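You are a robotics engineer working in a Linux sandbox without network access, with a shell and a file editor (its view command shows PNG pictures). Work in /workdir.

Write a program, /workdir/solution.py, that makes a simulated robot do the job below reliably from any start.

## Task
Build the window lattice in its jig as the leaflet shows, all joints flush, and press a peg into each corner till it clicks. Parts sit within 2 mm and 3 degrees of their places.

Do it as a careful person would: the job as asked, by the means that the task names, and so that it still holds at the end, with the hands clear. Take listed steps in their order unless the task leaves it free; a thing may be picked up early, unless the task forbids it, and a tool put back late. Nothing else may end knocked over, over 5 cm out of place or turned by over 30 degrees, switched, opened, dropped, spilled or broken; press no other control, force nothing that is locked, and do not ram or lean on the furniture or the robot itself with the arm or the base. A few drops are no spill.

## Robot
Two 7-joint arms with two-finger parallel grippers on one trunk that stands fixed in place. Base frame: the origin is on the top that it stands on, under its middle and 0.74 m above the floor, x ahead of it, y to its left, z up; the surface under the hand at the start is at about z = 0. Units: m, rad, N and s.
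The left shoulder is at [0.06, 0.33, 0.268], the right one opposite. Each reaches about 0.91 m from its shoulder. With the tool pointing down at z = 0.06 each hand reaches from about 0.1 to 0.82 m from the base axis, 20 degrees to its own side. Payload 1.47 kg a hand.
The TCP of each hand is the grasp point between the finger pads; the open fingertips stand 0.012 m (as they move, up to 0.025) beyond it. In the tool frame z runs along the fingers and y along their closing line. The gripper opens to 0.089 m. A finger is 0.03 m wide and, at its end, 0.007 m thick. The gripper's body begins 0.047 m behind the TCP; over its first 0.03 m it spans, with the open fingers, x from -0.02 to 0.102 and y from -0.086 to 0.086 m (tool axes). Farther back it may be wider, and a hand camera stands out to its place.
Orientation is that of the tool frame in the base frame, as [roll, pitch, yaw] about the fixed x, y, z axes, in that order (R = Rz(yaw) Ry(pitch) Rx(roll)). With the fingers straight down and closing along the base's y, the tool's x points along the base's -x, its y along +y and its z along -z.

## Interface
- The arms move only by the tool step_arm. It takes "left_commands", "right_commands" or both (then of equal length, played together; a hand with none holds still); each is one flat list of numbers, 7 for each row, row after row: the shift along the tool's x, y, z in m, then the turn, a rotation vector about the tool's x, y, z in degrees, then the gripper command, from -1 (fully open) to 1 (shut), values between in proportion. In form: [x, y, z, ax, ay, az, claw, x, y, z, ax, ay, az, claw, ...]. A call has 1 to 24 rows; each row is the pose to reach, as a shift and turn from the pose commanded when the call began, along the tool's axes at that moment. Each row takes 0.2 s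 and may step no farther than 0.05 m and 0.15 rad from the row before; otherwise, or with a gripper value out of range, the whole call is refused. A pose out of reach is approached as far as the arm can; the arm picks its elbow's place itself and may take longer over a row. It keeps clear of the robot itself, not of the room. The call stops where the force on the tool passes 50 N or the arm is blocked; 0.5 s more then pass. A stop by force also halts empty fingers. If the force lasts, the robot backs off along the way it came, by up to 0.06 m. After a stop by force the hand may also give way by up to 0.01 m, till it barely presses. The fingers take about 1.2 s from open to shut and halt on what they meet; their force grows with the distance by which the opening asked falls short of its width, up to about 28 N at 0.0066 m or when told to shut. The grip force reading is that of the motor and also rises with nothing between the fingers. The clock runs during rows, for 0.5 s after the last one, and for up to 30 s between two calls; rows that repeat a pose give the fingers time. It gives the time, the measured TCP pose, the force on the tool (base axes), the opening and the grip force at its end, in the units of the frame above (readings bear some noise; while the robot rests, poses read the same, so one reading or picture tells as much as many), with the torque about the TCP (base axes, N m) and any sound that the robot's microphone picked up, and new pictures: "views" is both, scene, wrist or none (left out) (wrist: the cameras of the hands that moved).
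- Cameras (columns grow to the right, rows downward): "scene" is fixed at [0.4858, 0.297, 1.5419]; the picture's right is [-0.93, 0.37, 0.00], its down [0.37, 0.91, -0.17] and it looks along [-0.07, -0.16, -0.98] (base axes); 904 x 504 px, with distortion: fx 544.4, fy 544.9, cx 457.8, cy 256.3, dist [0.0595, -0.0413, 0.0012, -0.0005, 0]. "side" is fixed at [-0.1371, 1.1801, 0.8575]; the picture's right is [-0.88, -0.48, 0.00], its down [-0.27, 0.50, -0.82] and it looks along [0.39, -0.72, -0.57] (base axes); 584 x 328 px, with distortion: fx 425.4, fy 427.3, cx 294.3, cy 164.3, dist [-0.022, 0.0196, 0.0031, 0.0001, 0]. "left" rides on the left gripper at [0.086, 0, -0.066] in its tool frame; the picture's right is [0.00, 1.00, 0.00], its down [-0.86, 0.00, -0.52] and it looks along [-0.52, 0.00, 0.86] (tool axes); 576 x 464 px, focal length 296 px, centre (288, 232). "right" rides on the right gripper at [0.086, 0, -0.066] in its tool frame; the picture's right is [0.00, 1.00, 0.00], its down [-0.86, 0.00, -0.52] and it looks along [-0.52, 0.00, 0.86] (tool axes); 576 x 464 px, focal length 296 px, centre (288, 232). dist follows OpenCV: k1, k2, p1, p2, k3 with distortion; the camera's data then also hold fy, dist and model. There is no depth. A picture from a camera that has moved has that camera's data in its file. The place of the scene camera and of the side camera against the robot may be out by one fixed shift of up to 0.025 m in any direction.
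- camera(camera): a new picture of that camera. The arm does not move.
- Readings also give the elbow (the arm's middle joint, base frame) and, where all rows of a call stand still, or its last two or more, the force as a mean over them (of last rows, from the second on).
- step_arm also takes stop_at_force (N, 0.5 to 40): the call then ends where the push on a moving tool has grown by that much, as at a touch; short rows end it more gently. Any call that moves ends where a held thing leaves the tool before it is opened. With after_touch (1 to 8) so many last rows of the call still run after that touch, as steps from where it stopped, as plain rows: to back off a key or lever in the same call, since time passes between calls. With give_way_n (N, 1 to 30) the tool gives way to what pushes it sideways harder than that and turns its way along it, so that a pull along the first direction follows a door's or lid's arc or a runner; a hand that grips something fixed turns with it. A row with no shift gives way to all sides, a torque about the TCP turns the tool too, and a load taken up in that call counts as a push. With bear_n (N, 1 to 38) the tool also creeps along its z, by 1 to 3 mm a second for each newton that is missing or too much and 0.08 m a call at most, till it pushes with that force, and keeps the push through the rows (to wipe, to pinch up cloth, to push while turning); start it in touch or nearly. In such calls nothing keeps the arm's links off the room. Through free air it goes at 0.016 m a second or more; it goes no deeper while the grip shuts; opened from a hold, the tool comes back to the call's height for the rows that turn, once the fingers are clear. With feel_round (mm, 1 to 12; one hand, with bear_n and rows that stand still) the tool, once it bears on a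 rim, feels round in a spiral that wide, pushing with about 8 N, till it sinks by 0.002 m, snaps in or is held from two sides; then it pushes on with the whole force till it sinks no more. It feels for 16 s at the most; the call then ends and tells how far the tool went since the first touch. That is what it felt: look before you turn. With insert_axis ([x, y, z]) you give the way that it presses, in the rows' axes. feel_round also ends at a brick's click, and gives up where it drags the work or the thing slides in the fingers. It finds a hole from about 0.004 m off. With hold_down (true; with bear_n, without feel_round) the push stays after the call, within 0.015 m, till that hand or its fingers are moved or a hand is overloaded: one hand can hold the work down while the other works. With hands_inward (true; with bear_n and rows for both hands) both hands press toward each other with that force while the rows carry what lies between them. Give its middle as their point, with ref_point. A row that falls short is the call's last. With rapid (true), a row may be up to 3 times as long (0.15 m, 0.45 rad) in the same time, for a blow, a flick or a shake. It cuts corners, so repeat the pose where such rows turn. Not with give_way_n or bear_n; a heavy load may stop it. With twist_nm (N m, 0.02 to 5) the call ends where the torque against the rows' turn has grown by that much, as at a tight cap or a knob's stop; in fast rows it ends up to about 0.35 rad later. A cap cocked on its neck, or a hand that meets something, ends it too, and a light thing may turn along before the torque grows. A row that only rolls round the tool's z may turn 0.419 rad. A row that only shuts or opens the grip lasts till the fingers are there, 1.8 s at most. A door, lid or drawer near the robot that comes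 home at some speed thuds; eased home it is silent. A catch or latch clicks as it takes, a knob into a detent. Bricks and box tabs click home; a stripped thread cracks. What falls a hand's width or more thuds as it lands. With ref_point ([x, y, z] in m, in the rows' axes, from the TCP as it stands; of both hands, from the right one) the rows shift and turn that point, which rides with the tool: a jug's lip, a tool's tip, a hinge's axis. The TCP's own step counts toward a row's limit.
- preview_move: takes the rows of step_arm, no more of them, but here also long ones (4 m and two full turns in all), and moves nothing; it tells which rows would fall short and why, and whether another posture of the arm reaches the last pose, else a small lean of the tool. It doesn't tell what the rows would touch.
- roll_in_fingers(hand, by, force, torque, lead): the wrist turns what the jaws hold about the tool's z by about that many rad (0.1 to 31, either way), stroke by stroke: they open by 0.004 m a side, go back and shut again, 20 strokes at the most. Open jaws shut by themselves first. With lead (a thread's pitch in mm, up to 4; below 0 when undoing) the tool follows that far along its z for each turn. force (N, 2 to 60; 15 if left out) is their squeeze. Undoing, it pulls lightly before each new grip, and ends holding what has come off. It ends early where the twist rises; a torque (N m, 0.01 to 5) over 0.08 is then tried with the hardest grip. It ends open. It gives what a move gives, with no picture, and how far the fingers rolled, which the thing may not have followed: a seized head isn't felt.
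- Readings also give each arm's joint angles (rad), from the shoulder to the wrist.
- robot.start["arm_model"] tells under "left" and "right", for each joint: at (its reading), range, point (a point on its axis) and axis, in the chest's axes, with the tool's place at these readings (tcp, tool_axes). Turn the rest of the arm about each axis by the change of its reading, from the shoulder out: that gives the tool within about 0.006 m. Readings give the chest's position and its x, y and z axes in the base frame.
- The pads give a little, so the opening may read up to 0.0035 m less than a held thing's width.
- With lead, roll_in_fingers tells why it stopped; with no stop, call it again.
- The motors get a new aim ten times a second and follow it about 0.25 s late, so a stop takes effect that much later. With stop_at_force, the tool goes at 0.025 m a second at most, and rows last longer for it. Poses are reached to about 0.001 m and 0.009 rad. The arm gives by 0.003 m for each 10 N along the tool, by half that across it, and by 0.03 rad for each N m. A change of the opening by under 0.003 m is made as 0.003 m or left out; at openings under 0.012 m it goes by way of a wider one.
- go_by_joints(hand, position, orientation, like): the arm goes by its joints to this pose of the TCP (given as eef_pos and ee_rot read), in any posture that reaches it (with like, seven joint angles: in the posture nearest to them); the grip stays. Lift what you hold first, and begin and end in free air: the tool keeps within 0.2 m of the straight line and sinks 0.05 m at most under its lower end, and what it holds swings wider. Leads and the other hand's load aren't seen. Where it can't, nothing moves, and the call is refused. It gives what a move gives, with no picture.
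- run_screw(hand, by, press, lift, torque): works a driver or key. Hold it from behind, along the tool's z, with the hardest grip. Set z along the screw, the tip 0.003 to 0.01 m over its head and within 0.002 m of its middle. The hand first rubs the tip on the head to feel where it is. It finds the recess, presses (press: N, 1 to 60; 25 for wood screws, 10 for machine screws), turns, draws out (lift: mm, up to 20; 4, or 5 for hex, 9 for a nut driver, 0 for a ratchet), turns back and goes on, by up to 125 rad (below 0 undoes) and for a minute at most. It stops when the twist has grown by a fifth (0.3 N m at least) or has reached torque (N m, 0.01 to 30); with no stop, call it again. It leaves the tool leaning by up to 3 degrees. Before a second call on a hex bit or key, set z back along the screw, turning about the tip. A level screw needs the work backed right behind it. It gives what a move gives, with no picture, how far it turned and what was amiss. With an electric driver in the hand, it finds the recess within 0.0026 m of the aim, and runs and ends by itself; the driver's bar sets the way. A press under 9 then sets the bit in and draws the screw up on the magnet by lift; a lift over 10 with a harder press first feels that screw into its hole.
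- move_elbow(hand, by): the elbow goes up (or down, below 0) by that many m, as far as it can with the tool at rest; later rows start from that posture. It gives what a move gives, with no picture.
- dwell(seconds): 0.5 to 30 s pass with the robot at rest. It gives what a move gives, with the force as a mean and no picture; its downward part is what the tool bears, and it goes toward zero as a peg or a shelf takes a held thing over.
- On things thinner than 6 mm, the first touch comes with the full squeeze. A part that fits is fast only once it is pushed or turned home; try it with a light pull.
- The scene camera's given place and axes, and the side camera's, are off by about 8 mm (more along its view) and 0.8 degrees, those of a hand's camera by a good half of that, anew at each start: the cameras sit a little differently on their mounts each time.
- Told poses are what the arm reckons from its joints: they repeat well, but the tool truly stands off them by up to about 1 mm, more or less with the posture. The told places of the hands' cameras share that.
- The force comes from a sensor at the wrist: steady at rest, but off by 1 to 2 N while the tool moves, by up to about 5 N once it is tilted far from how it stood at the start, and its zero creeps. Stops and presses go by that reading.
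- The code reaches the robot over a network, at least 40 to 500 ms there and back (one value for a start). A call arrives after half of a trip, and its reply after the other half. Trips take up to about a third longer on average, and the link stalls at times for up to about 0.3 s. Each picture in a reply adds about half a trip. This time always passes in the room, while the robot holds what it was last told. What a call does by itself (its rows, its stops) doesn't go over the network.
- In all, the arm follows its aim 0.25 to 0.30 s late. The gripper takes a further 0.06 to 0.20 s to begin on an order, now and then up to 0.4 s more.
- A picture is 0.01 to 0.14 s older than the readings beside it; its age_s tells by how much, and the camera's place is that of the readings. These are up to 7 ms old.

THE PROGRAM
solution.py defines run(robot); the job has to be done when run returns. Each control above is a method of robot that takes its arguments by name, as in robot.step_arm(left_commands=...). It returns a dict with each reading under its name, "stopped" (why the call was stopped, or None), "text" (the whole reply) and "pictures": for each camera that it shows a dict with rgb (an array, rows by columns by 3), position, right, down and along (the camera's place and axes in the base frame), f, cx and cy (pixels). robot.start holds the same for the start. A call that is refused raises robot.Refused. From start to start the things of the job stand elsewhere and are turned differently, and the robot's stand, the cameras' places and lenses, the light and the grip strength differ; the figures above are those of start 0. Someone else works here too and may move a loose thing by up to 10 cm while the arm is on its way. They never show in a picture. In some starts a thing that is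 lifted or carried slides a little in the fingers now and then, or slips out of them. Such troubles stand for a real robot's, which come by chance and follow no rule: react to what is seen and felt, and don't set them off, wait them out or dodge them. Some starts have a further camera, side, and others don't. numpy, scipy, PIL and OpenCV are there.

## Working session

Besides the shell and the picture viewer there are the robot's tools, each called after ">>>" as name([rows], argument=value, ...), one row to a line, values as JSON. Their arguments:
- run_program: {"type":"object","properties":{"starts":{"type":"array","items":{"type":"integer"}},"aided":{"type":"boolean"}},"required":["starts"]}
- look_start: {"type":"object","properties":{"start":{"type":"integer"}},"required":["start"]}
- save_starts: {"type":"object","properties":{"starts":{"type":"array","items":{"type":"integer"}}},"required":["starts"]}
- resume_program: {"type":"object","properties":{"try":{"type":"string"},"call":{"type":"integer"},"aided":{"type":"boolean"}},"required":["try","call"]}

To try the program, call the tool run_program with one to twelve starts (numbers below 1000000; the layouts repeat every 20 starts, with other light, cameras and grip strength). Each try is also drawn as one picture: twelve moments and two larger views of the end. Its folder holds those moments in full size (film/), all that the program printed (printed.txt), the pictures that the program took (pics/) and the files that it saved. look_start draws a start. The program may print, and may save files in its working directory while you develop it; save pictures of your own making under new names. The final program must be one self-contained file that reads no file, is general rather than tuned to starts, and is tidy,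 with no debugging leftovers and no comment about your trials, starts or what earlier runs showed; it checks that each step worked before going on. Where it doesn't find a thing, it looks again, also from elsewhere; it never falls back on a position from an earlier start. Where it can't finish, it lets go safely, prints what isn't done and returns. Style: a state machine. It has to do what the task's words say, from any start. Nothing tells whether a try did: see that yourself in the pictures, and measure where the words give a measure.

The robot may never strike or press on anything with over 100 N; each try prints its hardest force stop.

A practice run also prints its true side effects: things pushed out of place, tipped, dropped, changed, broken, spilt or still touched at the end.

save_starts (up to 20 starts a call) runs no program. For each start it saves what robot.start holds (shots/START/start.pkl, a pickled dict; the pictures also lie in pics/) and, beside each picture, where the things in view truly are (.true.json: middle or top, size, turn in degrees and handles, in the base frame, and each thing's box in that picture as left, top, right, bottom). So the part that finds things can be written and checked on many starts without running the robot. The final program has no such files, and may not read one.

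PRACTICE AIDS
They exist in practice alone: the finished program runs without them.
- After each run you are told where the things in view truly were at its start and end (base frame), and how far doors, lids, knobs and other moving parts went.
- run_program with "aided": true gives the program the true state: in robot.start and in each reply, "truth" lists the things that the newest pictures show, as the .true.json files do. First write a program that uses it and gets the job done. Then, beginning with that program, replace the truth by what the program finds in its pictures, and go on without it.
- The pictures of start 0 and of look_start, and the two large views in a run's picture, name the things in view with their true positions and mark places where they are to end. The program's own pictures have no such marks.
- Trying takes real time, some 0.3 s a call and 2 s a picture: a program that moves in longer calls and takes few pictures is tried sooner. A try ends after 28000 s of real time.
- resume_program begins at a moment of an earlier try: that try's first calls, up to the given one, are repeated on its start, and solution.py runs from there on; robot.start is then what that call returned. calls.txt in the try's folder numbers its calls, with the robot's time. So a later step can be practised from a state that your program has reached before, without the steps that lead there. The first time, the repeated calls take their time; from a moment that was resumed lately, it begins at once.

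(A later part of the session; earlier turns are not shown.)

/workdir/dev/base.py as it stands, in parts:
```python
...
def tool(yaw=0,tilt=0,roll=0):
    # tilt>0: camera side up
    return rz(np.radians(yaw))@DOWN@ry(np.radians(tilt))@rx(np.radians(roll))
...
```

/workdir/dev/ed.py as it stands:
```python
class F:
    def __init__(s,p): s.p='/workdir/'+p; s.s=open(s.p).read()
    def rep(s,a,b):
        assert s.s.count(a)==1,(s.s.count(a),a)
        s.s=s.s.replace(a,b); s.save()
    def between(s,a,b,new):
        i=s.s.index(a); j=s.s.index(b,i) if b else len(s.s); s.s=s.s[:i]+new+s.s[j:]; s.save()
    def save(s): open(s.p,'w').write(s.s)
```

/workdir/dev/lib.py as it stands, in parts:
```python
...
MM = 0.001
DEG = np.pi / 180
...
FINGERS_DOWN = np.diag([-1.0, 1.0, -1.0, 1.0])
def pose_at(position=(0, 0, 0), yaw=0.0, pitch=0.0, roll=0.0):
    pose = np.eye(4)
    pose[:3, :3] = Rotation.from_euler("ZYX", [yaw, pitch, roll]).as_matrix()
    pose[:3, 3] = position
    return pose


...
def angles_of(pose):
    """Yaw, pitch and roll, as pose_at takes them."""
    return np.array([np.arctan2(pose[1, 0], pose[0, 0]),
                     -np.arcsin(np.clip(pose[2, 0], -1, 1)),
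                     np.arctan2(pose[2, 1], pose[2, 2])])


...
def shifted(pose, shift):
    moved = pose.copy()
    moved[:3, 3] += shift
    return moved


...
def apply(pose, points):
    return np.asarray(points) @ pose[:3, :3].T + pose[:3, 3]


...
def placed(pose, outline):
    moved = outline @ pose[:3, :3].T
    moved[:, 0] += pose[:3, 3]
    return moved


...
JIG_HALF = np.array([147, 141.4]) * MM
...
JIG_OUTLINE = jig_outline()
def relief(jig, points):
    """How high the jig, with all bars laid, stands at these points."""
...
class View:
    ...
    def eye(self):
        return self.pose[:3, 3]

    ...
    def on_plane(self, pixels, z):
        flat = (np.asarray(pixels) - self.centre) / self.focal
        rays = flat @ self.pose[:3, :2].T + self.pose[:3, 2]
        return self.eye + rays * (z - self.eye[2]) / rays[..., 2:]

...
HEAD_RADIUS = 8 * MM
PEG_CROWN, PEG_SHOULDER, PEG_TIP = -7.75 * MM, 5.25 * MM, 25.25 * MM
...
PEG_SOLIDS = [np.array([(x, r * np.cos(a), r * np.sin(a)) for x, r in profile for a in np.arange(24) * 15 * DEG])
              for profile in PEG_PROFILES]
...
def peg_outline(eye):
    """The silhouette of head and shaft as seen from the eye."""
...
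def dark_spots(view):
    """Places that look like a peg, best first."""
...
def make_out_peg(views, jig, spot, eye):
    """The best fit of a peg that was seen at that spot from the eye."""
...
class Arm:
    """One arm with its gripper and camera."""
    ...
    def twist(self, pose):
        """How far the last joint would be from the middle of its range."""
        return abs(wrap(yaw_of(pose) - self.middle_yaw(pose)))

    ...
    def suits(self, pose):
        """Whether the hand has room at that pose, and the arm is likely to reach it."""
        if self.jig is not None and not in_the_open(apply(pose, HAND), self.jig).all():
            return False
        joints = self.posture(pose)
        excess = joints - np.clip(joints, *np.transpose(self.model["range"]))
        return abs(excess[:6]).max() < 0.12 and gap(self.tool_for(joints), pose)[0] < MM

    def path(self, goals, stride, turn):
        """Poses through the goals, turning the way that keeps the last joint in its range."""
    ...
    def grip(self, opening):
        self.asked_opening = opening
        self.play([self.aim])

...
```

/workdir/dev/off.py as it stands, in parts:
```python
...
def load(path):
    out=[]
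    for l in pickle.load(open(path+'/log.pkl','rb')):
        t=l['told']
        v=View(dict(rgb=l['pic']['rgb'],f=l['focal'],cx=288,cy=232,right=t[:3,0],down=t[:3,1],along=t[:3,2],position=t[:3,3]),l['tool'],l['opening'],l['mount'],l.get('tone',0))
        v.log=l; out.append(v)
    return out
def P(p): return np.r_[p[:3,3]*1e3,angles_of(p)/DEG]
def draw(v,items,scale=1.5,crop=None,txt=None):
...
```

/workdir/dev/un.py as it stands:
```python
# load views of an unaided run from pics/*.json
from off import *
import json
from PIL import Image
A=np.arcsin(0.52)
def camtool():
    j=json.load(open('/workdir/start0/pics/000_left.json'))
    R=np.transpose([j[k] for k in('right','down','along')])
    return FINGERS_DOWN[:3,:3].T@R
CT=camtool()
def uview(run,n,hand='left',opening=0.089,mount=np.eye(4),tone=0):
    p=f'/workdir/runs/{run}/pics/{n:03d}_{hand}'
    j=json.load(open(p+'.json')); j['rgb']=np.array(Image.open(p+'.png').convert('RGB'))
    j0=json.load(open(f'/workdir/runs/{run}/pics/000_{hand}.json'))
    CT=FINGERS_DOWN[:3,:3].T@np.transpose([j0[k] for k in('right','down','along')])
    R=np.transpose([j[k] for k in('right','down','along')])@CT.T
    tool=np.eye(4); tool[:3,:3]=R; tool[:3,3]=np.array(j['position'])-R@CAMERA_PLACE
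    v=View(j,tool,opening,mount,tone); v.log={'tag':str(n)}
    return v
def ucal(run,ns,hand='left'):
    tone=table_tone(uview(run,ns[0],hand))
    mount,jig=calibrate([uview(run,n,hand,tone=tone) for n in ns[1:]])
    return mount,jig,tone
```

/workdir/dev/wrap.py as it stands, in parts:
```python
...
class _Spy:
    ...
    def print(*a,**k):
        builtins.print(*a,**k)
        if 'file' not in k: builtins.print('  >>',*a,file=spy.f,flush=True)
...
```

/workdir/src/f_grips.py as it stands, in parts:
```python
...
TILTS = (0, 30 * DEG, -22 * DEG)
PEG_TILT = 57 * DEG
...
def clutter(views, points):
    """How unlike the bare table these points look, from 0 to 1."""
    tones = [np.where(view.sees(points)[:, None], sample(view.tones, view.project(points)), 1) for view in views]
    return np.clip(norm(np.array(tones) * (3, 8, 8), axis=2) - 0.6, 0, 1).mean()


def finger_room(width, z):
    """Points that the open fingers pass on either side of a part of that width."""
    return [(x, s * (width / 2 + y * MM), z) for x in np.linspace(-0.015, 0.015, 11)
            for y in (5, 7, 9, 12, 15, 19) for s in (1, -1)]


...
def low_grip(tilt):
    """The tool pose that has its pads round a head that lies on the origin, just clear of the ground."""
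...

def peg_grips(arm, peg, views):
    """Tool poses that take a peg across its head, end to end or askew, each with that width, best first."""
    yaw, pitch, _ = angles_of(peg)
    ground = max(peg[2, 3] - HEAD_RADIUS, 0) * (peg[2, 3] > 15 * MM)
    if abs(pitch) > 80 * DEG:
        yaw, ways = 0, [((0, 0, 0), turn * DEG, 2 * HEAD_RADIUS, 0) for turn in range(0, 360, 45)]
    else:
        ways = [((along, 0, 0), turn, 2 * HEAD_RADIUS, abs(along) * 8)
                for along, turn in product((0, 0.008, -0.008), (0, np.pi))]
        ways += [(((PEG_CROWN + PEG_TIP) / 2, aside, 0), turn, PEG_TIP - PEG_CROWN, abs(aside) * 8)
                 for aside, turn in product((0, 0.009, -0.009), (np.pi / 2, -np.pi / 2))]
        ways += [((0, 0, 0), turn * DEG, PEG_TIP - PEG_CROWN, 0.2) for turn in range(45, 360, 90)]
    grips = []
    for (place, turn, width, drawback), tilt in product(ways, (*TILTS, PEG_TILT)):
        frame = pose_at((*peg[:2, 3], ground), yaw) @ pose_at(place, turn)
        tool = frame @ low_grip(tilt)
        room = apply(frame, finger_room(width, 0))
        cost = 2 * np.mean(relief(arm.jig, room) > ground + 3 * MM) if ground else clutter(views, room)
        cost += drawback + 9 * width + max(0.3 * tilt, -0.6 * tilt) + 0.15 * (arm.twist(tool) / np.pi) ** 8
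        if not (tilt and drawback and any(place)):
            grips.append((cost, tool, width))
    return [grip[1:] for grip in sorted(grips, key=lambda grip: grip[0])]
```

>>> run_program(starts=[132,133,134,135,136,137,138,139,140,141,142,143])

```text
start 132: the program ran to its end; ended at 1203 s after 719 calls; force stops 0; side effects: none; picture: runs/027_start132/film.png
truly, at the start (base frame, m): lattice stile middle [0.333, 0.259, 0.011], turned 5.0 degrees; lower lattice bar middle [0.329, 0.36, 0.011], turned -7.0 degrees; lower lattice bar middle [0.262, 0.424, 0.011], turned 4.0 degrees; lower lattice bar middle [0.55, 0.571, 0.011], turned -177.0 degrees; lattice stile middle [0.369, 0.31, 0.011], turned 0.0 degrees; lattice rail middle [0.354, -0.12, 0.011], turned -1.0 degrees; cross lattice bar middle [0.52, -0.227, 0.011], turned 180.0 degrees; cross lattice bar middle [0.416, -0.264, 0.011], turned -4.0 degrees; cross lattice bar middle [0.379, -0.302, 0.011], turned 0.0 degrees; cross lattice bar middle [0.363, -0.379, 0.011], turned 0.0 degrees; lattice rail middle [0.381, -0.168, 0.011], turned 3.0 degrees; corner peg middle [0.21, 0.503, 0.008], turned 47.0 degrees; corner peg middle [0.542, 0.457, 0.008], turned -81.0 degrees; corner peg middle [0.343, 0.592, 0.008], turned -2.0 degrees; corner peg middle [0.228, 0.565, 0.008], turned -42.0 degrees; fluted dowel middle [0.194, 0.706, 0.022], turned -90.0 degrees
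truly, at the end (base frame, m): lattice stile middle [0.373, -0.04, 0.023], turned 0.0 degrees; lower lattice bar middle [0.373, 0.016, 0.023], turned 0.0 degrees; lower lattice bar middle [0.373, 0.07, 0.023], turned 0.0 degrees; lower lattice bar middle [0.373, 0.124, 0.023], turned -180.0 degrees; lattice stile middle [0.373, 0.18, 0.023], turned 0.0 degrees; lattice rail middle [0.485, 0.07, 0.023], turned 90.0 degrees; cross lattice bar middle [0.439, 0.07, 0.023], turned -90.0 degrees; cross lattice bar middle [0.307, 0.07, 0.023], turned 90.0 degrees; cross lattice bar middle [0.395, 0.07, 0.023], turned 90.0 degrees; cross lattice bar middle [0.351, 0.07, 0.023], turned 90.0 degrees; lattice rail middle [0.261, 0.07, 0.023], turned 90.0 degrees; corner peg middle [0.261, -0.04, 0.031], turned -102.0 degrees; corner peg middle [0.261, 0.18, 0.031], turned -106.0 degrees; corner peg middle [0.485, -0.04, 0.031], turned -62.0 degrees; corner peg middle [0.485, 0.18, 0.031], turned -87.0 degrees; clamping wedge middle [0.286, -0.498, 0.046], turned -90.0 degrees
PICK_BAR: the stile is no longer where it was
The lattice is built and pegged.

start 133: the program ran to its end; ended at 1123 s after 743 calls; force stops 0; side effects: none; picture: runs/027_start133/film.png
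truly, at the start (base frame, m): lattice stile middle [0.277, 0.164, 0.011], turned -1.0 degrees; lower lattice bar middle [0.405, 0.258, 0.011], turned -179.0 degrees; lower lattice bar middle [0.414, 0.305, 0.011], turned -4.0 degrees; lower lattice bar middle [0.3, 0.355, 0.011], turned 2.0 degrees; lattice stile middle [0.366, 0.208, 0.011], turned 0.0 degrees; lattice rail middle [0.389, -0.203, 0.011], turned -2.0 degrees; cross lattice bar middle [0.368, -0.323, 0.011], turned -1.0 degrees; cross lattice bar middle [0.442, -0.373, 0.011], turned -2.0 degrees; cross lattice bar middle [0.377, -0.407, 0.011], turned 0.0 degrees; cross lattice bar middle [0.493, -0.464, 0.011], turned -177.0 degrees; lattice rail middle [0.365, -0.265, 0.011], turned 7.0 degrees; corner peg middle [0.386, 0.449, 0.008], turned 57.0 degrees; corner peg middle [0.272, 0.489, 0.008], turned 11.0 degrees; corner peg middle [0.317, 0.509, 0.008], turned 127.0 degrees; corner peg middle [0.244, 0.437, 0.008], turned 88.0 degrees; peg stand middle [0.373, 0.402, 0.011], turned -90.0 degrees
truly, at the end (base frame, m): lattice stile middle [0.373, -0.14, 0.023], turned 0.0 degrees; lower lattice bar middle [0.373, -0.084, 0.023], turned 180.0 degrees; lower lattice bar middle [0.373, -0.03, 0.023], turned 0.0 degrees; lower lattice bar middle [0.373, 0.024, 0.023], turned 0.0 degrees; lattice stile middle [0.373, 0.08, 0.023], turned 0.0 degrees; lattice rail middle [0.485, -0.03, 0.023], turned 90.0 degrees; cross lattice bar middle [0.439, -0.03, 0.023], turned 90.0 degrees; cross lattice bar middle [0.307, -0.03, 0.023], turned 90.0 degrees; cross lattice bar middle [0.395, -0.03, 0.023], turned 90.0 degrees; cross lattice bar middle [0.351, -0.03, 0.023], turned -90.0 degrees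; lattice rail middle [0.261, -0.03, 0.023], turned 90.0 degrees; corner peg middle [0.261, -0.14, 0.031], turned -92.0 degrees; corner peg middle [0.261, 0.08, 0.031], turned -91.0 degrees; corner peg middle [0.485, -0.14, 0.031], turned -136.0 degrees; corner peg middle [0.485, 0.08, 0.031], turned -90.0 degrees; slat blank middle [0.286, -0.542, 0.066], turned -90.0 degrees
PICK_BAR: the stile is no longer where it was
CARRY_BAR: the left hand didn't get there (stopped in row 17 (left hand): the held thing left the tool; the commanded pose is now the measured one)
The lattice is built and pegged.

start 134: the program ran to its end; ended at 1801 s after 1124 calls; force stops 0; side effects: none; picture: runs/027_start134/film.png
truly, at the start (base frame, m): lattice stile middle [0.351, 0.261, 0.011], turned -1.0 degrees; lower lattice bar middle [0.426, 0.36, 0.011], turned -3.0 degrees; lower lattice bar middle [0.25, 0.426, 0.011], turned 0.0 degrees; lower lattice bar middle [0.303, 0.607, 0.011], turned -179.0 degrees; lattice stile middle [0.384, 0.314, 0.011], turned -2.0 degrees; lattice rail middle [0.382, -0.107, 0.011], turned 3.0 degrees; cross lattice bar middle [0.39, -0.221, 0.011], turned 2.0 degrees; cross lattice bar middle [0.373, -0.26, 0.011], turned 1.0 degrees; cross lattice bar middle [0.399, -0.307, 0.011], turned -2.0 degrees; cross lattice bar middle [0.355, -0.351, 0.011], turned -3.0 degrees; lattice rail middle [0.375, -0.169, 0.011], turned 0.0 degrees; corner peg middle [0.508, 0.42, 0.008], turned 82.0 degrees; corner peg middle [0.492, 0.485, 0.008], turned -68.0 degrees; corner peg middle [0.295, 0.484, 0.008], turned -178.0 degrees; corner peg middle [0.334, 0.221, 0.008], turned 113.0 degrees; leaflet middle [0.64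, 0.053, 0.133], turned -90.0 degrees
truly, at the end (base frame, m): lattice stile middle [0.373, -0.04, 0.023], turned 0.0 degrees; lower lattice bar middle [0.373, 0.016, 0.023], turned 0.0 degrees; lower lattice bar middle [0.373, 0.07, 0.023], turned 0.0 degrees; lower lattice bar middle [0.373, 0.124, 0.023], turned 180.0 degrees; lattice stile middle [0.373, 0.18, 0.023], turned 0.0 degrees; lattice rail middle [0.485, 0.07, 0.023], turned 90.0 degrees; cross lattice bar middle [0.439, 0.07, 0.023], turned 90.0 degrees; cross lattice bar middle [0.307, 0.07, 0.023], turned 90.0 degrees; cross lattice bar middle [0.395, 0.07, 0.023], turned 90.0 degrees; cross lattice bar middle [0.351, 0.069, 0.023], turned -90.0 degrees; lattice rail middle [0.261, 0.07, 0.023], turned 90.0 degrees; corner peg middle [0.485, -0.04, 0.031], turned -74.0 degrees; corner peg middle [0.485, 0.18, 0.031], turned 11.0 degrees; corner peg middle [0.261, -0.04, 0.031], turned -79.0 degrees; corner peg middle [0.334, 0.221, 0.008], turned 113.0 degrees; clamping wedge middle [0.286, -0.498, 0.046], turned -90.0 degrees
SEAT_BAR: the left hand didn't get there (stopped in row 1 (left hand): the held thing left the tool; the commanded pose is now the measured one)
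CARRY_BAR: the right hand didn't get there (stopped in row 5 (right hand): the held thing left the tool; the commanded pose is now the measured one)
CARRY_BAR: the right hand didn't get there (stopped in row 5 (right hand): the held thing left the tool; the commanded pose is now the measured one)
LAY_OUT_PEG: the fingers met something beside the peg
LAY_OUT_PEG: the fingers met something beside the peg
LAY_OUT_PEG: the fingers met something beside the peg
LAY_OUT_PEG: the fingers met something beside the peg
LAY_OUT_PEG: the fingers met something beside the peg
LAY_OUT_PEG: the fingers met something beside the peg
LAY_OUT_PEG: the fingers met something beside the peg
LAY_OUT_PEG: the fingers met something beside the peg
LAY_OUT_PEG: the fingers met something beside the peg
LAY_OUT_PEG: the fingers met something beside the peg
LAY_OUT_PEG: the fingers met something beside the peg
Not done: the peg at (-112, +110) mm

start 135: the program ran to its end; ended at 1220 s after 729 calls; force stops 0; side effects: none; picture: runs/027_start135/film.png
truly, at the start (base frame, m): lattice stile middle [0.429, 0.058, 0.011], turned -1.0 degrees; lower lattice bar middle [0.335, 0.168, 0.011], turned -179.0 degrees; lower lattice bar middle [0.397, 0.21, 0.011], turned -2.0 degrees; lower lattice bar middle [0.383, 0.258, 0.011], turned 1.0 degrees; lattice stile middle [0.335, 0.128, 0.011], turned 1.0 degrees; lattice rail middle [0.326, -0.32, 0.011], turned 3.0 degrees; cross lattice bar middle [0.357, -0.408, 0.011], turned -1.0 degrees; cross lattice bar middle [0.395, -0.474, 0.011], turned 6.0 degrees; cross lattice bar middle [0.426, -0.594, 0.011], turned 180.0 degrees; cross lattice bar middle [0.39, -0.532, 0.011], turned 4.0 degrees; lattice rail middle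 [0.347, -0.371, 0.011], turned 0.0 degrees; corner peg middle [0.13, 0.223, 0.008], turned -14.0 degrees; corner peg middle [0.266, 0.385, 0.008], turned -105.0 degrees; corner peg middle [0.427, 0.382, 0.008], turned 91.0 degrees; corner peg middle [0.585, 0.239, 0.008], turned -49.0 degrees; leaflet middle [0.644, -0.194, 0.133], turned -90.0 degrees
truly, at the end (base frame, m): lattice stile middle [0.373, -0.24, 0.023], turned 0.0 degrees; lower lattice bar middle [0.373, -0.184, 0.023], turned 180.0 degrees; lower lattice bar middle [0.373, -0.13, 0.023], turned 0.0 degrees; lower lattice bar middle [0.373, -0.076, 0.023], turned 0.0 degrees; lattice stile middle [0.373, -0.02, 0.023], turned 0.0 degrees; lattice rail middle [0.485, -0.13, 0.023], turned 90.0 degrees; cross lattice bar middle [0.439, -0.13, 0.023], turned 90.0 degrees; cross lattice bar middle [0.307, -0.13, 0.023], turned 90.0 degrees; cross lattice bar middle [0.351, -0.13, 0.023], turned -90.0 degrees; cross lattice bar middle [0.395, -0.13, 0.023], turned 90.0 degrees; lattice rail middle [0.261, -0.13, 0.023], turned 90.0 degrees; corner peg middle [0.261, -0.02, 0.031], turned -91.0 degrees; corner peg middle [0.485, -0.02, 0.031], turned -91.0 degrees; corner peg middle [0.261, -0.24, 0.031], turned -1.0 degrees; corner peg middle [0.485, -0.24, 0.031], turned -178.0 degrees; slat blank middle [0.286, -0.642, 0.066], turned -90.0 degrees
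CHECK_PEG: the peg doesn't lie the right way round yet
The lattice is built and pegged.

start 136: the program ran to its end; ended at 1273 s after 731 calls; force stops 0; side effects: none; picture: runs/027_start136/film.png
truly, at the start (base frame, m): lattice stile middle [0.327, 0.106, 0.011], turned 0.0 degrees; lower lattice bar middle [0.351, 0.219, 0.011], turned -1.0 degrees; lower lattice bar middle [0.319, 0.253, 0.011], turned 0.0 degrees; lower lattice bar middle [0.312, 0.418, 0.011], turned 6.0 degrees; lattice stile middle [0.319, 0.164, 0.011], turned -5.0 degrees; lattice rail middle [0.279, -0.276, 0.011], turned -1.0 degrees; cross lattice bar middle [0.327, -0.373, 0.011], turned 0.0 degrees; cross lattice bar middle [0.373, -0.413, 0.011], turned 1.0 degrees; cross lattice bar middle [0.378, -0.455, 0.011], turned 0.0 degrees; cross lattice bar middle [0.329, -0.494, 0.011], turned -178.0 degrees; lattice rail middle [0.319, -0.331, 0.011], turned -2.0 degrees; corner peg middle [0.148, 0.213, 0.008], turned -171.0 degrees; corner peg middle [0.53, 0.302, 0.008], turned -73.0 degrees; corner peg middle [0.08, 0.227, 0.008], turned 40.0 degrees; corner peg middle [0.213, 0.318, 0.008], turned -100.0 degrees; leaflet middle [0.596, -0.07, 0.133], turned -91.0 degrees
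truly, at the end (base frame, m): lattice stile middle [0.323, -0.19, 0.023], turned 0.0 degrees; lower lattice bar middle [0.323, -0.134, 0.023], turned 0.0 degrees; lower lattice bar middle [0.323, -0.08, 0.023], turned 0.0 degrees; lower lattice bar middle [0.323, -0.026, 0.023], turned 0.0 degrees; lattice stile middle [0.323, 0.03, 0.023], turned 0.0 degrees; lattice rail middle [0.435, -0.08, 0.023], turned 90.0 degrees; cross lattice bar middle [0.389, -0.08, 0.023], turned 90.0 degrees; cross lattice bar middle [0.257, -0.08, 0.023], turned 90.0 degrees; cross lattice bar middle [0.345, -0.08, 0.023], turned 90.0 degrees; cross lattice bar middle [0.301, -0.08, 0.023], turned -90.0 degrees; lattice rail middle [0.211, -0.08, 0.023], turned 90.0 degrees; corner peg middle [0.211, -0.19, 0.031], turned -43.0 degrees; corner peg middle [0.435, 0.03, 0.031], turned -81.0 degrees; corner peg middle [0.211, 0.03, 0.031], turned -75.0 degrees; corner peg middle [0.435, -0.19, 0.031], turned -135.0 degrees; slat blank middle [0.236, -0.592, 0.066], turned -90.0 degrees
PICK_BAR: the stile is no longer where it was
The lattice is built and pegged.

start 137: the program ran to its end; ended at 1623 s after 912 calls; force stops 0; side effects: none; picture: runs/027_start137/film.png
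truly, at the start (base frame, m): lattice stile middle [0.292, 0.201, 0.011], turned 1.0 degrees; lower lattice bar middle [0.302, 0.312, 0.011], turned 4.0 degrees; lower lattice bar middle [0.42, 0.358, 0.011], turned 1.0 degrees; lower lattice bar middle [0.328, 0.402, 0.011], turned -3.0 degrees; lattice stile middle [0.289, 0.256, 0.011], turned -2.0 degrees; lattice rail middle [0.326, -0.176, 0.011], turned -1.0 degrees; cross lattice bar middle [0.327, -0.278, 0.011], turned -2.0 degrees; cross lattice bar middle [0.311, -0.326, 0.011], turned -1.0 degrees; cross lattice bar middle [0.305, -0.368, 0.011], turned -1.0 degrees; cross lattice bar middle [0.393, -0.416, 0.011], turned -1.0 degrees; lattice rail middle [0.297, -0.233, 0.011], turned 1.0 degrees; corner peg middle [0.175, 0.463, 0.008], turned 80.0 degrees; corner peg middle [0.359, 0.508, 0.008], turned -133.0 degrees; corner peg middle [0.304, 0.523, 0.008], turned 8.0 degrees; corner peg middle [0.496, 0.484, 0.008], turned -31.0 degrees; leaflet middle [0.592, -0.01, 0.133], turned -90.0 degrees
truly, at the end (base frame, m): lattice stile middle [0.323, -0.09, 0.023], turned 0.0 degrees; lower lattice bar middle [0.323, -0.034, 0.023], turned 0.0 degrees; lower lattice bar middle [0.323, 0.02, 0.023], turned 0.0 degrees; lower lattice bar middle [0.323, 0.074, 0.023], turned 0.0 degrees; lattice stile middle [0.323, 0.13, 0.023], turned 0.0 degrees; lattice rail middle [0.435, 0.02, 0.023], turned 90.0 degrees; cross lattice bar middle [0.389, 0.02, 0.023], turned 90.0 degrees; cross lattice bar middle [0.257, 0.02, 0.023], turned 90.0 degrees; cross lattice bar middle [0.345, 0.02, 0.023], turned 90.0 degrees; cross lattice bar middle [0.301, 0.02, 0.023], turned 90.0 degrees; lattice rail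 middle [0.211, 0.02, 0.023], turned 90.0 degrees; corner peg middle [0.435, 0.13, 0.031], turned -101.0 degrees; corner peg middle [0.211, 0.13, 0.031], turned -79.0 degrees; corner peg middle [0.435, -0.09, 0.031], turned -99.0 degrees; corner peg middle [0.211, -0.09, 0.031], turned 124.0 degrees; clamping wedge middle [0.236, -0.548, 0.046], turned -90.0 degrees
PICK_BAR: the lower bar is no longer where it was
PICK_BAR: the left hand fell short
CARRY_BAR: the right hand didn't get there (stopped in row 5 (right hand): the held thing left the tool; the commanded pose is now the measured one)
CARRY_BAR: the right hand didn't get there (stopped in row 4 (right hand): the held thing left the tool; the commanded pose is now the measured one)
CARRY_PEG: the left hand didn't get there (stopped in row 10 (left hand): the held thing left the tool; the commanded pose is now the measured one)
LAY_OUT_PEG: the left hand didn't get there (stopped in row 4 (left hand): the held thing left the tool; the commanded pose is now the measured one)
The lattice is built and pegged.

start 138: the program ran to its end; ended at 1070 s after 697 calls; force stops 0; side effects: none; picture: runs/027_start138/film.png
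truly, at the start (base frame, m): lattice stile middle [0.36, 0.161, 0.011], turned 0.0 degrees; lower lattice bar middle [0.413, 0.25, 0.011], turned 2.0 degrees; lower lattice bar middle [0.403, 0.306, 0.011], turned -4.0 degrees; lower lattice bar middle [0.377, 0.347, 0.011], turned 0.0 degrees; lattice stile middle [0.369, 0.204, 0.011], turned 1.0 degrees; lattice rail middle [0.383, -0.21, 0.011], turned 4.0 degrees; cross lattice bar middle [0.394, -0.327, 0.011], turned 2.0 degrees; cross lattice bar middle [0.293, -0.374, 0.011], turned 0.0 degrees; cross lattice bar middle [0.428, -0.445, 0.011], turned -9.0 degrees; cross lattice bar middle [0.31, -0.495, 0.011], turned 180.0 degrees; lattice rail middle [0.378, -0.278, 0.011], turned 0.0 degrees; corner peg middle [0.288, 0.139, 0.008], turned -104.0 degrees; corner peg middle [0.463, 0.466, 0.008], turned -103.0 degrees; corner peg middle [0.247, 0.403, 0.008], turned -44.0 degrees; corner peg middle [0.369, 0.459, 0.008], turned -123.0 degrees; leaflet middle [0.64, -0.008, 0.133], turned -91.0 degrees
truly, at the end (base frame, m): lattice stile middle [0.373, -0.14, 0.023], turned 0.0 degrees; lower lattice bar middle [0.373, -0.084, 0.023], turned 0.0 degrees; lower lattice bar middle [0.373, -0.03, 0.023], turned 0.0 degrees; lower lattice bar middle [0.373, 0.024, 0.023], turned 0.0 degrees; lattice stile middle [0.373, 0.08, 0.023], turned 0.0 degrees; lattice rail middle [0.485, -0.03, 0.023], turned 90.0 degrees; cross lattice bar middle [0.439, -0.03, 0.023], turned 90.0 degrees; cross lattice bar middle [0.307, -0.03, 0.023], turned 90.0 degrees; cross lattice bar middle [0.395, -0.03, 0.023], turned 90.0 degrees; cross lattice bar middle [0.351, -0.03, 0.023], turned -90.0 degrees; lattice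 rail middle [0.261, -0.03, 0.023], turned 90.0 degrees; corner peg middle [0.261, 0.08, 0.031], turned 101.0 degrees; corner peg middle [0.485, -0.14, 0.031], turned -145.0 degrees; corner peg middle [0.261, -0.14, 0.031], turned -97.0 degrees; corner peg middle [0.485, 0.08, 0.031], turned -96.0 degrees; slat blank middle [0.286, -0.542, 0.066], turned -90.0 degrees
The lattice is built and pegged.

start 139: the program ran to its end; ended at 1298 s after 773 calls; force stops 0; side effects: none; picture: runs/027_start139/film.png
truly, at the start (base frame, m): lattice stile middle [0.229, 0.16, 0.011], turned 5.0 degrees; lower lattice bar middle [0.406, 0.257, 0.011], turned -4.0 degrees; lower lattice bar middle [0.406, 0.3, 0.011], turned 0.0 degrees; lower lattice bar middle [0.477, 0.345, 0.011], turned -7.0 degrees; lattice stile middle [0.369, 0.21, 0.011], turned 0.0 degrees; lattice rail middle [0.358, -0.215, 0.011], turned -1.0 degrees; cross lattice bar middle [0.352, -0.314, 0.011], turned 0.0 degrees; cross lattice bar middle [0.297, -0.357, 0.011], turned -178.0 degrees; cross lattice bar middle [0.429, -0.411, 0.011], turned 2.0 degrees; cross lattice bar middle [0.392, -0.462, 0.011], turned 6.0 degrees; lattice rail middle [0.328, -0.271, 0.011], turned -4.0 degrees; corner peg middle [0.297, 0.508, 0.008], turned -115.0 degrees; corner peg middle [0.485, 0.472, 0.008], turned 144.0 degrees; corner peg middle [0.539, 0.447, 0.008], turned 53.0 degrees; corner peg middle [0.284, 0.45, 0.008], turned 155.0 degrees; peg stand middle [0.373, 0.402, 0.011], turned -90.0 degrees
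truly, at the end (base frame, m): lattice stile middle [0.373, -0.14, 0.023], turned 0.0 degrees; lower lattice bar middle [0.373, -0.084, 0.023], turned 0.0 degrees; lower lattice bar middle [0.373, -0.03, 0.023], turned 0.0 degrees; lower lattice bar middle [0.373, 0.024, 0.023], turned 0.0 degrees; lattice stile middle [0.373, 0.08, 0.023], turned 0.0 degrees; lattice rail middle [0.485, -0.03, 0.023], turned -90.0 degrees; cross lattice bar middle [0.439, -0.03, 0.023], turned 90.0 degrees; cross lattice bar middle [0.307, -0.03, 0.023], turned -90.0 degrees; cross lattice bar middle [0.395, -0.03, 0.023], turned 90.0 degrees; cross lattice bar middle [0.351, -0.03, 0.023], turned 90.0 degrees; lattice rail middle [0.261, -0.03, 0.023], turned 90.0 degrees; corner peg middle [0.261, -0.14, 0.031], turned -78.0 degrees; corner peg middle [0.485, 0.08, 0.031], turned -42.0 degrees; corner peg middle [0.261, 0.08, 0.031], turned -96.0 degrees; corner peg middle [0.485, -0.14, 0.031], turned -87.0 degrees; slat blank middle [0.286, -0.542, 0.066], turned -90.0 degrees
CARRY_BAR: the right hand didn't get there (stopped in row 4 (right hand): the held thing left the tool; the commanded pose is now the measured one)
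CARRY_BAR: the right hand didn't get there (stopped in row 7 (right hand): the held thing left the tool; the commanded pose is now the measured one)
The lattice is built and pegged.

start 140: the program ran to its end; ended at 1168 s after 699 calls; force stops 0; side effects: none; picture: runs/027_start140/film.png
truly, at the start (base frame, m): lattice stile middle [0.195, 0.164, 0.011], turned -179.0 degrees; lower lattice bar middle [0.348, 0.256, 0.011], turned 178.0 degrees; lower lattice bar middle [0.401, 0.301, 0.011], turned -3.0 degrees; lower lattice bar middle [0.346, 0.351, 0.011], turned -4.0 degrees; lattice stile middle [0.378, 0.212, 0.011], turned -1.0 degrees; lattice rail middle [0.337, -0.229, 0.011], turned -2.0 degrees; cross lattice bar middle [0.367, -0.334, 0.011], turned 0.0 degrees; cross lattice bar middle [0.374, -0.366, 0.011], turned 0.0 degrees; cross lattice bar middle [0.383, -0.417, 0.011], turned -4.0 degrees; cross lattice bar middle [0.477, -0.48, 0.011], turned 178.0 degrees; lattice rail middle [0.353, -0.28, 0.011], turned -3.0 degrees; corner peg middle [0.498, 0.523, 0.008], turned -51.0 degrees; corner peg middle [0.202, 0.49, 0.008], turned 28.0 degrees; corner peg middle [0.546, 0.437, 0.008], turned 32.0 degrees; corner peg middle [0.278, 0.476, 0.008], turned 70.0 degrees; leaflet middle [0.638, -0.037, 0.133], turned -88.0 degrees
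truly, at the end (base frame, m): lattice stile middle [0.373, -0.14, 0.023], turned -180.0 degrees; lower lattice bar middle [0.373, -0.084, 0.023], turned -180.0 degrees; lower lattice bar middle [0.373, -0.03, 0.023], turned 0.0 degrees; lower lattice bar middle [0.373, 0.024, 0.023], turned 0.0 degrees; lattice stile middle [0.373, 0.08, 0.023], turned 0.0 degrees; lattice rail middle [0.485, -0.03, 0.023], turned 90.0 degrees; cross lattice bar middle [0.439, -0.03, 0.023], turned 90.0 degrees; cross lattice bar middle [0.307, -0.03, 0.023], turned 90.0 degrees; cross lattice bar middle [0.395, -0.03, 0.023], turned 90.0 degrees; cross lattice bar middle [0.351, -0.03, 0.023], turned -90.0 degrees; lattice rail middle [0.261, -0.03, 0.023], turned 90.0 degrees; corner peg middle [0.261, 0.08, 0.031], turned -91.0 degrees; corner peg middle [0.485, 0.08, 0.031], turned -96.0 degrees; corner peg middle [0.485, -0.14, 0.031], turned -123.0 degrees; corner peg middle [0.261, -0.14, 0.031], turned -90.0 degrees; slat blank middle [0.286, -0.542, 0.066], turned -90.0 degrees
The lattice is built and pegged.

start 141: the program ran to its end; ended at 1276 s after 828 calls; force stops 0; side effects: none; picture: runs/027_start141/film.png
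truly, at the start (base frame, m): lattice stile middle [0.286, 0.103, 0.011], turned -5.0 degrees; lower lattice bar middle [0.423, 0.205, 0.011], turned -178.0 degrees; lower lattice bar middle [0.375, 0.249, 0.011], turned -2.0 degrees; lower lattice bar middle [0.376, 0.425, 0.011], turned 11.0 degrees; lattice stile middle [0.319, 0.16, 0.011], turned 0.0 degrees; lattice rail middle [0.33, -0.265, 0.011], turned -4.0 degrees; cross lattice bar middle [0.315, -0.379, 0.011], turned 3.0 degrees; cross lattice bar middle [0.298, -0.421, 0.011], turned 3.0 degrees; cross lattice bar middle [0.3, -0.479, 0.011], turned 0.0 degrees; cross lattice bar middle [0.373, -0.527, 0.011], turned 1.0 degrees; lattice rail middle [0.334, -0.329, 0.011], turned -1.0 degrees; corner peg middle [0.568, 0.256, 0.008], turned 72.0 degrees; corner peg middle [0.146, 0.254, 0.008], turned 30.0 degrees; corner peg middle [0.141, 0.204, 0.008], turned 75.0 degrees; corner peg middle [0.203, 0.356, 0.008], turned -100.0 degrees; leaflet middle [0.59, -0.103, 0.133], turned -88.0 degrees
truly, at the end (base frame, m): lattice stile middle [0.323, -0.19, 0.023], turned 0.0 degrees; lower lattice bar middle [0.323, -0.134, 0.023], turned 180.0 degrees; lower lattice bar middle [0.323, -0.08, 0.023], turned 0.0 degrees; lower lattice bar middle [0.323, -0.026, 0.023], turned 0.0 degrees; lattice stile middle [0.323, 0.03, 0.023], turned 0.0 degrees; lattice rail middle [0.435, -0.08, 0.023], turned 90.0 degrees; cross lattice bar middle [0.389, -0.08, 0.023], turned 90.0 degrees; cross lattice bar middle [0.257, -0.08, 0.023], turned 90.0 degrees; cross lattice bar middle [0.345, -0.08, 0.023], turned 90.0 degrees; cross lattice bar middle [0.301, -0.08, 0.023], turned 90.0 degrees; lattice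 rail middle [0.211, -0.08, 0.023], turned 90.0 degrees; corner peg middle [0.435, -0.19, 0.031], turned -119.0 degrees; corner peg middle [0.435, 0.03, 0.031], turned 32.0 degrees; corner peg middle [0.211, -0.19, 0.031], turned -49.0 degrees; corner peg middle [0.211, 0.03, 0.031], turned -91.0 degrees; slat blank middle [0.236, -0.592, 0.066], turned -90.0 degrees
PICK_BAR: the stile is no longer where it was
CHECK_PEG: the peg doesn't lie the right way round yet
CARRY_PEG: the left hand didn't get there (stopped in row 19 (left hand): the held thing left the tool; the commanded pose is now the measured one)
The lattice is built and pegged.

start 142: the program ran to its end; ended at 1198 s after 707 calls; force stops 0; side effects: none; picture: runs/027_start142/film.png
truly, at the start (base frame, m): lattice stile middle [0.283, 0.153, 0.011], turned -179.0 degrees; lower lattice bar middle [0.324, 0.27, 0.011], turned 0.0 degrees; lower lattice bar middle [0.392, 0.315, 0.011], turned -2.0 degrees; lower lattice bar middle [0.335, 0.36, 0.011], turned 2.0 degrees; lattice stile middle [0.327, 0.212, 0.011], turned 3.0 degrees; lattice rail middle [0.304, -0.209, 0.011], turned -8.0 degrees; cross lattice bar middle [0.375, -0.322, 0.011], turned -2.0 degrees; cross lattice bar middle [0.385, -0.374, 0.011], turned -1.0 degrees; cross lattice bar middle [0.385, -0.415, 0.011], turned -1.0 degrees; cross lattice bar middle [0.291, -0.478, 0.011], turned -6.0 degrees; lattice rail middle [0.506, -0.279, 0.011], turned -177.0 degrees; corner peg middle [0.162, 0.333, 0.008], turned 126.0 degrees; corner peg middle [0.509, 0.411, 0.008], turned 112.0 degrees; corner peg middle [0.604, 0.384, 0.008], turned 104.0 degrees; corner peg middle [0.27, 0.493, 0.008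], turned 61.0 degrees; leaflet middle [0.647, -0.021, 0.133], turned -89.0 degrees
truly, at the end (base frame, m): lattice stile middle [0.373, -0.14, 0.023], turned -180.0 degrees; lower lattice bar middle [0.373, -0.084, 0.023], turned 0.0 degrees; lower lattice bar middle [0.373, -0.03, 0.023], turned 0.0 degrees; lower lattice bar middle [0.373, 0.024, 0.023], turned 0.0 degrees; lattice stile middle [0.373, 0.08, 0.023], turned 0.0 degrees; lattice rail middle [0.485, -0.03, 0.023], turned 90.0 degrees; cross lattice bar middle [0.439, -0.03, 0.023], turned 90.0 degrees; cross lattice bar middle [0.307, -0.03, 0.023], turned 90.0 degrees; cross lattice bar middle [0.395, -0.03, 0.023], turned 90.0 degrees; cross lattice bar middle [0.351, -0.03, 0.023], turned 90.0 degrees; lattice rail middle [0.261, -0.03, 0.023], turned -90.0 degrees; corner peg middle [0.261, -0.14, 0.031], turned -95.0 degrees; corner peg middle [0.485, -0.14, 0.031], turned -135.0 degrees; corner peg middle [0.261, 0.08, 0.031], turned -93.0 degrees; corner peg middle [0.485, 0.08, 0.031], turned -98.0 degrees; slat blank middle [0.286, -0.542, 0.066], turned -90.0 degrees
The lattice is built and pegged.

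start 143: the program ran to its end; ended at 1450 s after 918 calls; force stops 0; side effects: none; picture: runs/027_start143/film.png
truly, at the start (base frame, m): lattice stile middle [0.383, 0.155, 0.011], turned -5.0 degrees; lower lattice bar middle [0.398, 0.246, 0.011], turned 1.0 degrees; lower lattice bar middle [0.41, 0.292, 0.011], turned 178.0 degrees; lower lattice bar middle [0.415, 0.343, 0.011], turned -6.0 degrees; lattice stile middle [0.325, 0.208, 0.011], turned 0.0 degrees; lattice rail middle [0.357, -0.218, 0.011], turned 1.0 degrees; cross lattice bar middle [0.294, -0.328, 0.011], turned -1.0 degrees; cross lattice bar middle [0.365, -0.37, 0.011], turned 3.0 degrees; cross lattice bar middle [0.371, -0.409, 0.011], turned 1.0 degrees; cross lattice bar middle [0.393, -0.464, 0.011], turned 7.0 degrees; lattice rail middle [0.353, -0.271, 0.011], turned 0.0 degrees; corner peg middle [0.216, 0.365, 0.008], turned 128.0 degrees; corner peg middle [0.111, 0.186, 0.008], turned -66.0 degrees; corner peg middle [0.446, 0.505, 0.008], turned -69.0 degrees; corner peg middle [0.197, 0.416, 0.008], turned -26.0 degrees; leaflet middle [0.641, 0.007, 0.133], turned -91.0 degrees
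truly, at the end (base frame, m): lattice stile middle [0.373, -0.14, 0.023], turned 0.0 degrees; lower lattice bar middle [0.373, -0.084, 0.023], turned 0.0 degrees; lower lattice bar middle [0.373, -0.03, 0.023], turned 180.0 degrees; lower lattice bar middle [0.373, 0.024, 0.023], turned 0.0 degrees; lattice stile middle [0.373, 0.08, 0.023], turned 0.0 degrees; lattice rail middle [0.485, -0.03, 0.023], turned 90.0 degrees; cross lattice bar middle [0.439, -0.03, 0.023], turned 90.0 degrees; cross lattice bar middle [0.307, -0.03, 0.023], turned 90.0 degrees; cross lattice bar middle [0.395, -0.03, 0.023], turned 90.0 degrees; cross lattice bar middle [0.351, -0.03, 0.023], turned 90.0 degrees; lattice rail middle [0.261, -0.03, 0.023], turned 90.0 degrees; corner peg middle [0.485, -0.14, 0.031], turned -141.0 degrees; corner peg middle [0.261, -0.14, 0.031], turned -79.0 degrees; corner peg middle [0.485, 0.08, 0.031], turned 123.0 degrees; corner peg middle [0.261, 0.08, 0.031], turned -99.0 degrees; slat blank middle [0.286, -0.542, 0.066], turned -90.0 degrees
CARRY_BAR: the left hand didn't get there (stopped in row 5 (left hand): the held thing left the tool; the commanded pose is now the measured one)
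CARRY_BAR: the left hand didn't get there (stopped in row 5 (left hand): the held thing left the tool; the commanded pose is now the measured one)
CARRY_BAR: the right hand didn't get there (stopped in row 20 (right hand): the held thing left the tool; the commanded pose is now the measured one)
CHECK_PEG: the peg doesn't lie the right way round yet
CARRY_PEG: the left hand didn't get there (stopped in row 3 (left hand): the held thing left the tool; the commanded pose is now the measured one)
CHECK_PEG: the peg doesn't lie the right way round yet
The lattice is built and pegged.
```

```bash
cd /workdir
cd dev; cat > t30.py <<'E'
from un import *
R='027_start134'
ns=sorted(int(os.path.basename(f).split('_')[0]) for f in glob.glob(f'/workdir/runs/{R}/pics/*_left.json'))
mount,jig,tone=ucal(R,ns[1:6]); print(P(jig))
T=np.array([.334,.221,.008]); ims=[];g=[]
prev=None
for n in [n for n in ns if 500<n]:
    v=uview(R,n,mount=mount,tone=tone)
    if 0.17<v.eye[2]<0.21 and norm(v.on_plane(v.centre,0)[:2]-T[:2])<0.06 and abs(v.eye[2]-.19)<.004:
        if prev is None: prev=v; continue
        vs=[prev,v]; prev=None
        leads=[(T,T+Z)]+[(s,v.eye) for s in dark_spots(v) if norm((s-T)[:2])<0.03]
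        p=max([make_out_peg(vs,jig,*l) for l in leads[:3]],key=lambda p:p.mark); print(n,P(p.pose),round(p.mark,2))
        for w in vs:
            pts=placed(p.pose,peg_outline(apply(inv(p.pose),w.eye)))[:,0]
            ims.append(draw(w,[pts,placed(jig,JIG_OUTLINE)[:,0]],3,(T,200)))
    elif v.tool[2,3]<.09 and norm(v.tool[:2,3]-T[:2])<.04:
        print('   grip',n,v.tool[:3,3]*1e3,angles_of(v.tool@FINGERS_DOWN)/DEG); g.append(draw(v,[],2,(T,200)))
Image.fromarray(np.hstack(ims[:2]+g[:2])).save('/tmp/a.png')
E
timeout 400 python3 t30.py
```

```text
[373.59  70.1   -0.05   0.07   0.01   0.01]
768 [ 342.62  224.52    8.   -157.04    0.     -0.  ] 0.89
   grip 774 [330.76 229.6   70.6 ] [112.77  -0.07  -0.07]
792 [ 342.57  224.43    8.   -156.95    0.01   -0.  ] 0.9
   grip 799 [330.83 229.19  70.88] [-66.77  -0.12  -0.13]
891 [ 342.53  224.37    8.   -156.7    -0.03    0.  ] 0.87
   grip 897 [349.83 227.73  71.06] [-157.31    0.1    -0.05]
916 [ 342.57  224.33    8.   -157.1    -0.02   -0.  ] 0.91
   grip 922 [342.83 224.66  71.06] [-157.21   -0.04    0.11]
940 [ 342.57  224.55    8.   -157.08    0.02   -0.  ] 0.9
   grip 946 [341.8  224.49  71.01] [22.81 -0.07  0.11]
968 [ 342.64  224.4     8.   -156.86   -0.02    0.  ] 0.93
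985 [ 342.57  224.44    8.   -157.1     0.04   -0.  ] 0.9
   grip 991 [349.17 226.76  70.66] [22.65  0.03  0.14]
1015 [ 342.66  224.53    8.   -156.98    0.01   -0.  ] 0.89
   grip 1021 [334.17 221.    71.05] [113.13   0.17   0.03]
1040 [ 342.62  224.58    8.   -157.03    0.01   -0.  ] 0.91
1047 [ 342.55  224.6     8.   -156.9    -0.02   -0.  ] 0.89
1061 [ 342.49  224.72    8.   -156.8    -0.02    0.  ] 0.9
1080 [ 342.69  224.33    8.   -157.09    0.03   -0.  ] 0.91
   grip 1086 [334.41 221.23  71.1 ] [-67.31  -0.    -0.06]
1118 [ 342.47  224.53    8.   -157.1    -0.01   -0.  ] 0.9
   grip 1124 [334.58 221.7   70.75] [-157.33    0.1    -0.19]
1157 [ 342.52  224.64    8.   -156.8    -0.02    0.  ] 0.88
1175 [ 342.47  224.53    8.   -157.22   -0.06   -0.  ] 0.88
   grip 1181 [334.01 221.25  71.38] [22.66  0.22  0.02]
```

View /tmp/a.png

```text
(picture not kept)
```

```bash
cd /workdir; python3 - <<'E'
import sys; sys.path.insert(0,'dev')
from ed import F
f=F('src/f_grips.py')
f.between("def peg_grips(arm, peg, views):",None,'''def peg_holds(peg, jig):
    """Ways to hold a peg, as the fingers' level pose about its head, the width held and a drawback.

    A lying peg is held across its head, end to end, askew or, close by the jig, square to the jig.
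    """
    head, length, middle = 2 * HEAD_RADIUS, PEG_TIP - PEG_CROWN, (PEG_CROWN + PEG_TIP) / 2 * X
    yaw, pitch, _ = angles_of(inv(jig) @ peg)
    if abs(pitch) > 80 * DEG:
        return [(pose_at(yaw=turn * DEG), head, 0) for turn in range(0, 360, 45)]
    holds = [(pose_at(along * MM * X, turn * DEG), head, 0.008 * abs(along))
             for along, turn in product((0, 8, -8), (0, 180))]
    holds += [(pose_at(middle, turn * DEG) @ pose_at(aside * MM * X), length, 0.008 * abs(aside))
              for aside, turn in product((0, 9, -9), (90, 270))]
    holds += [(pose_at(yaw=turn * DEG), length, 0.2) for turn in range(45, 360, 90)]
    holds += [(pose_at(middle, turn * DEG - yaw) @ pose_at(aside * MM * X), length, 0.25 + 0.02 * abs(aside))
              for aside, turn in product((2, -2, 5, -5, 8, -8, 10, -10), range(0, 360, 90))]
    return holds


def peg_grips(arm, peg, views):
    """Tool poses that take a peg, each with the width held, best first."""
    ground = max(peg[2, 3] - HEAD_RADIUS, 0) * (peg[2, 3] > 15 * MM)
    grips = []
    for hold, width, drawback in peg_holds(peg, arm.jig):
        frame = pose_at((*peg[:2, 3], ground), angles_of(peg)[0] * (abs(peg[2, 0]) < 0.98)) @ hold
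        room = apply(frame, np.multiply(finger_room(width, 0), (1.1, 1, 1)))
        on_jig = relief(arm.jig, room) > ground + 3 * MM
        cost = drawback + 9 * width + (2 * on_jig.mean() if ground else clutter(views, room) + on_jig.any())
        for tilt in [0] if drawback and hold[:3, 3].any() else (*TILTS, PEG_TILT):
            tool = frame @ low_grip(tilt)
            grips.append((cost + max(0.3 * tilt, -0.6 * tilt) + 0.15 * (arm.twist(tool) / np.pi) ** 8, tool, width))
    return [grip[1:] for grip in sorted(grips, key=lambda grip: grip[0])]
''')
f.rep('''    yaw, pitch, _ = angles_of(inv(jig) @ peg)
    if abs(pitch) > 80 * DEG:
''','''    yaw = angles_of(inv(jig) @ peg)[0]
    if abs(peg[2, 0]) > 0.98:
''')
E
awk 'length>120' src/*.py | grep -v "trace("
cd dev; cat > t31.py <<'E'
from un import *
R='027_start134'
ns=sorted(int(os.path.basename(f).split('_')[0]) for f in glob.glob(f'/workdir/runs/{R}/pics/*_left.json'))
mount,jig,tone=ucal(R,ns[1:6])
class Rb: start=pickle.load(open('/workdir/shots/14/start.pkl','rb'))
arm=Arm(Rb,'left',dict(Rb.start)); arm.jig=jig
vs=[uview(R,n,mount=mount,tone=tone) for n in (766,768)]
peg=pose_at((.3426,.2245,.008),-157*DEG)
for g,w in peg_grips(arm,peg,vs)[:8]: print((inv(jig)@g)[:3,3]*1e3,angles_of(g@FINGERS_DOWN)/DEG,w,arm.suits(g))
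# pegs touching the edge at any yaw: is there a clear grip that has head and tip between the pads?
pts=np.concatenate(PEG_SOLIDS)
lib.clutter=lambda *a:0
for yaw in range(-90,91,12):
    p=pose_at((0,0,.008),yaw*DEG); p=jig@shifted(p,Y*(JIG_HALF[1]-apply(p,pts)[:,1].min()))
    g,w=peg_grips(arm,p,vs)[0]
    print(yaw,(inv(jig)@g)[1,3].round(4),(angles_of(g@FINGERS_DOWN)/DEG)[:2],w,'head',apply(inv(g)@p,[0,0,0])[:2]*1e3,'tip',apply(inv(g)@p,PEG_TIP*X)[:2]*1e3)
E
timeout 200 python3 t31.py
```

```text
[-38.87 161.04  26.53] [90.07 -0.    0.  ] 0.033 True
[-38.87 161.04  26.53] [-89.93  -0.     0.  ] 0.033 True
[-38.87 159.04  26.53] [90.07 -0.    0.  ] 0.033 True
[-38.87 159.04  26.53] [-89.93  -0.     0.  ] 0.033 True
[-42.37 159.32  26.53] [113.  -0.   0.] 0.033 True
[-42.37 159.32  26.53] [-67.  -0.   0.] 0.033 True
[-30.81 154.44  26.53] [-157.   -0.    0.] 0.016 True
[-23.44 157.56  26.53] [-157.   -0.    0.] 0.016 True
-90 0.1667 [90.07 -0.  ] 0.016 head [0. 0.] tip [25.25 -0.  ]
-78 0.1666 [102.07  -0.  ] 0.016 head [ 0. -0.] tip [25.25 -0.  ]
-66 0.1728 [114.07  -0.  ] 0.016 head [8. 0.] tip [33.25 -0.  ]
-54 0.1633 [81.07 -0.  ] 0.033 head [0. 0.] tip [ 17.85 -17.85]
-42 0.1602 [93.07 -0.  ] 0.033 head [0. 0.] tip [ 17.85 -17.85]
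-30 0.1598 [90.07 -0.  ] 0.033 head [3.63 7.58] tip [ 16.25 -14.29]
-18 0.1594 [90.07 -0.  ] 0.033 head [7.3  8.32] tip [ 15.1  -15.69]
-6 0.159 [90.07 -0.  ] 0.033 head [9.09 8.7 ] tip [ 11.72 -16.41]
6 0.1588 [90.07 -0.  ] 0.033 head [8.91 8.7 ] tip [  6.28 -16.41]
18 0.1583 [90.07 -0.  ] 0.033 head [7.7  8.32] tip [ -0.1  -15.69]
30 0.1603 [90.07 -0.  ] 0.033 head [9.37 7.58] tip [ -3.25 -14.29]
42 0.1587 [90.07 -0.  ] 0.033 head [7.85 6.5 ] tip [ -9.04 -12.26]
54 0.16 [90.07 -0.  ] 0.033 head [9.08 5.14] tip [-11.35  -9.7 ]
66 0.1607 [90.07 -0.  ] 0.033 head [9.99 3.56] tip [-13.07  -6.71]
78 0.1607 [90.07 -0.  ] 0.033 head [10.56  1.82] tip [-14.14  -3.43]
90 0.1599 [90.07 -0.  ] 0.033 head [10.75  0.  ] tip [-14.5  -0. ]
```

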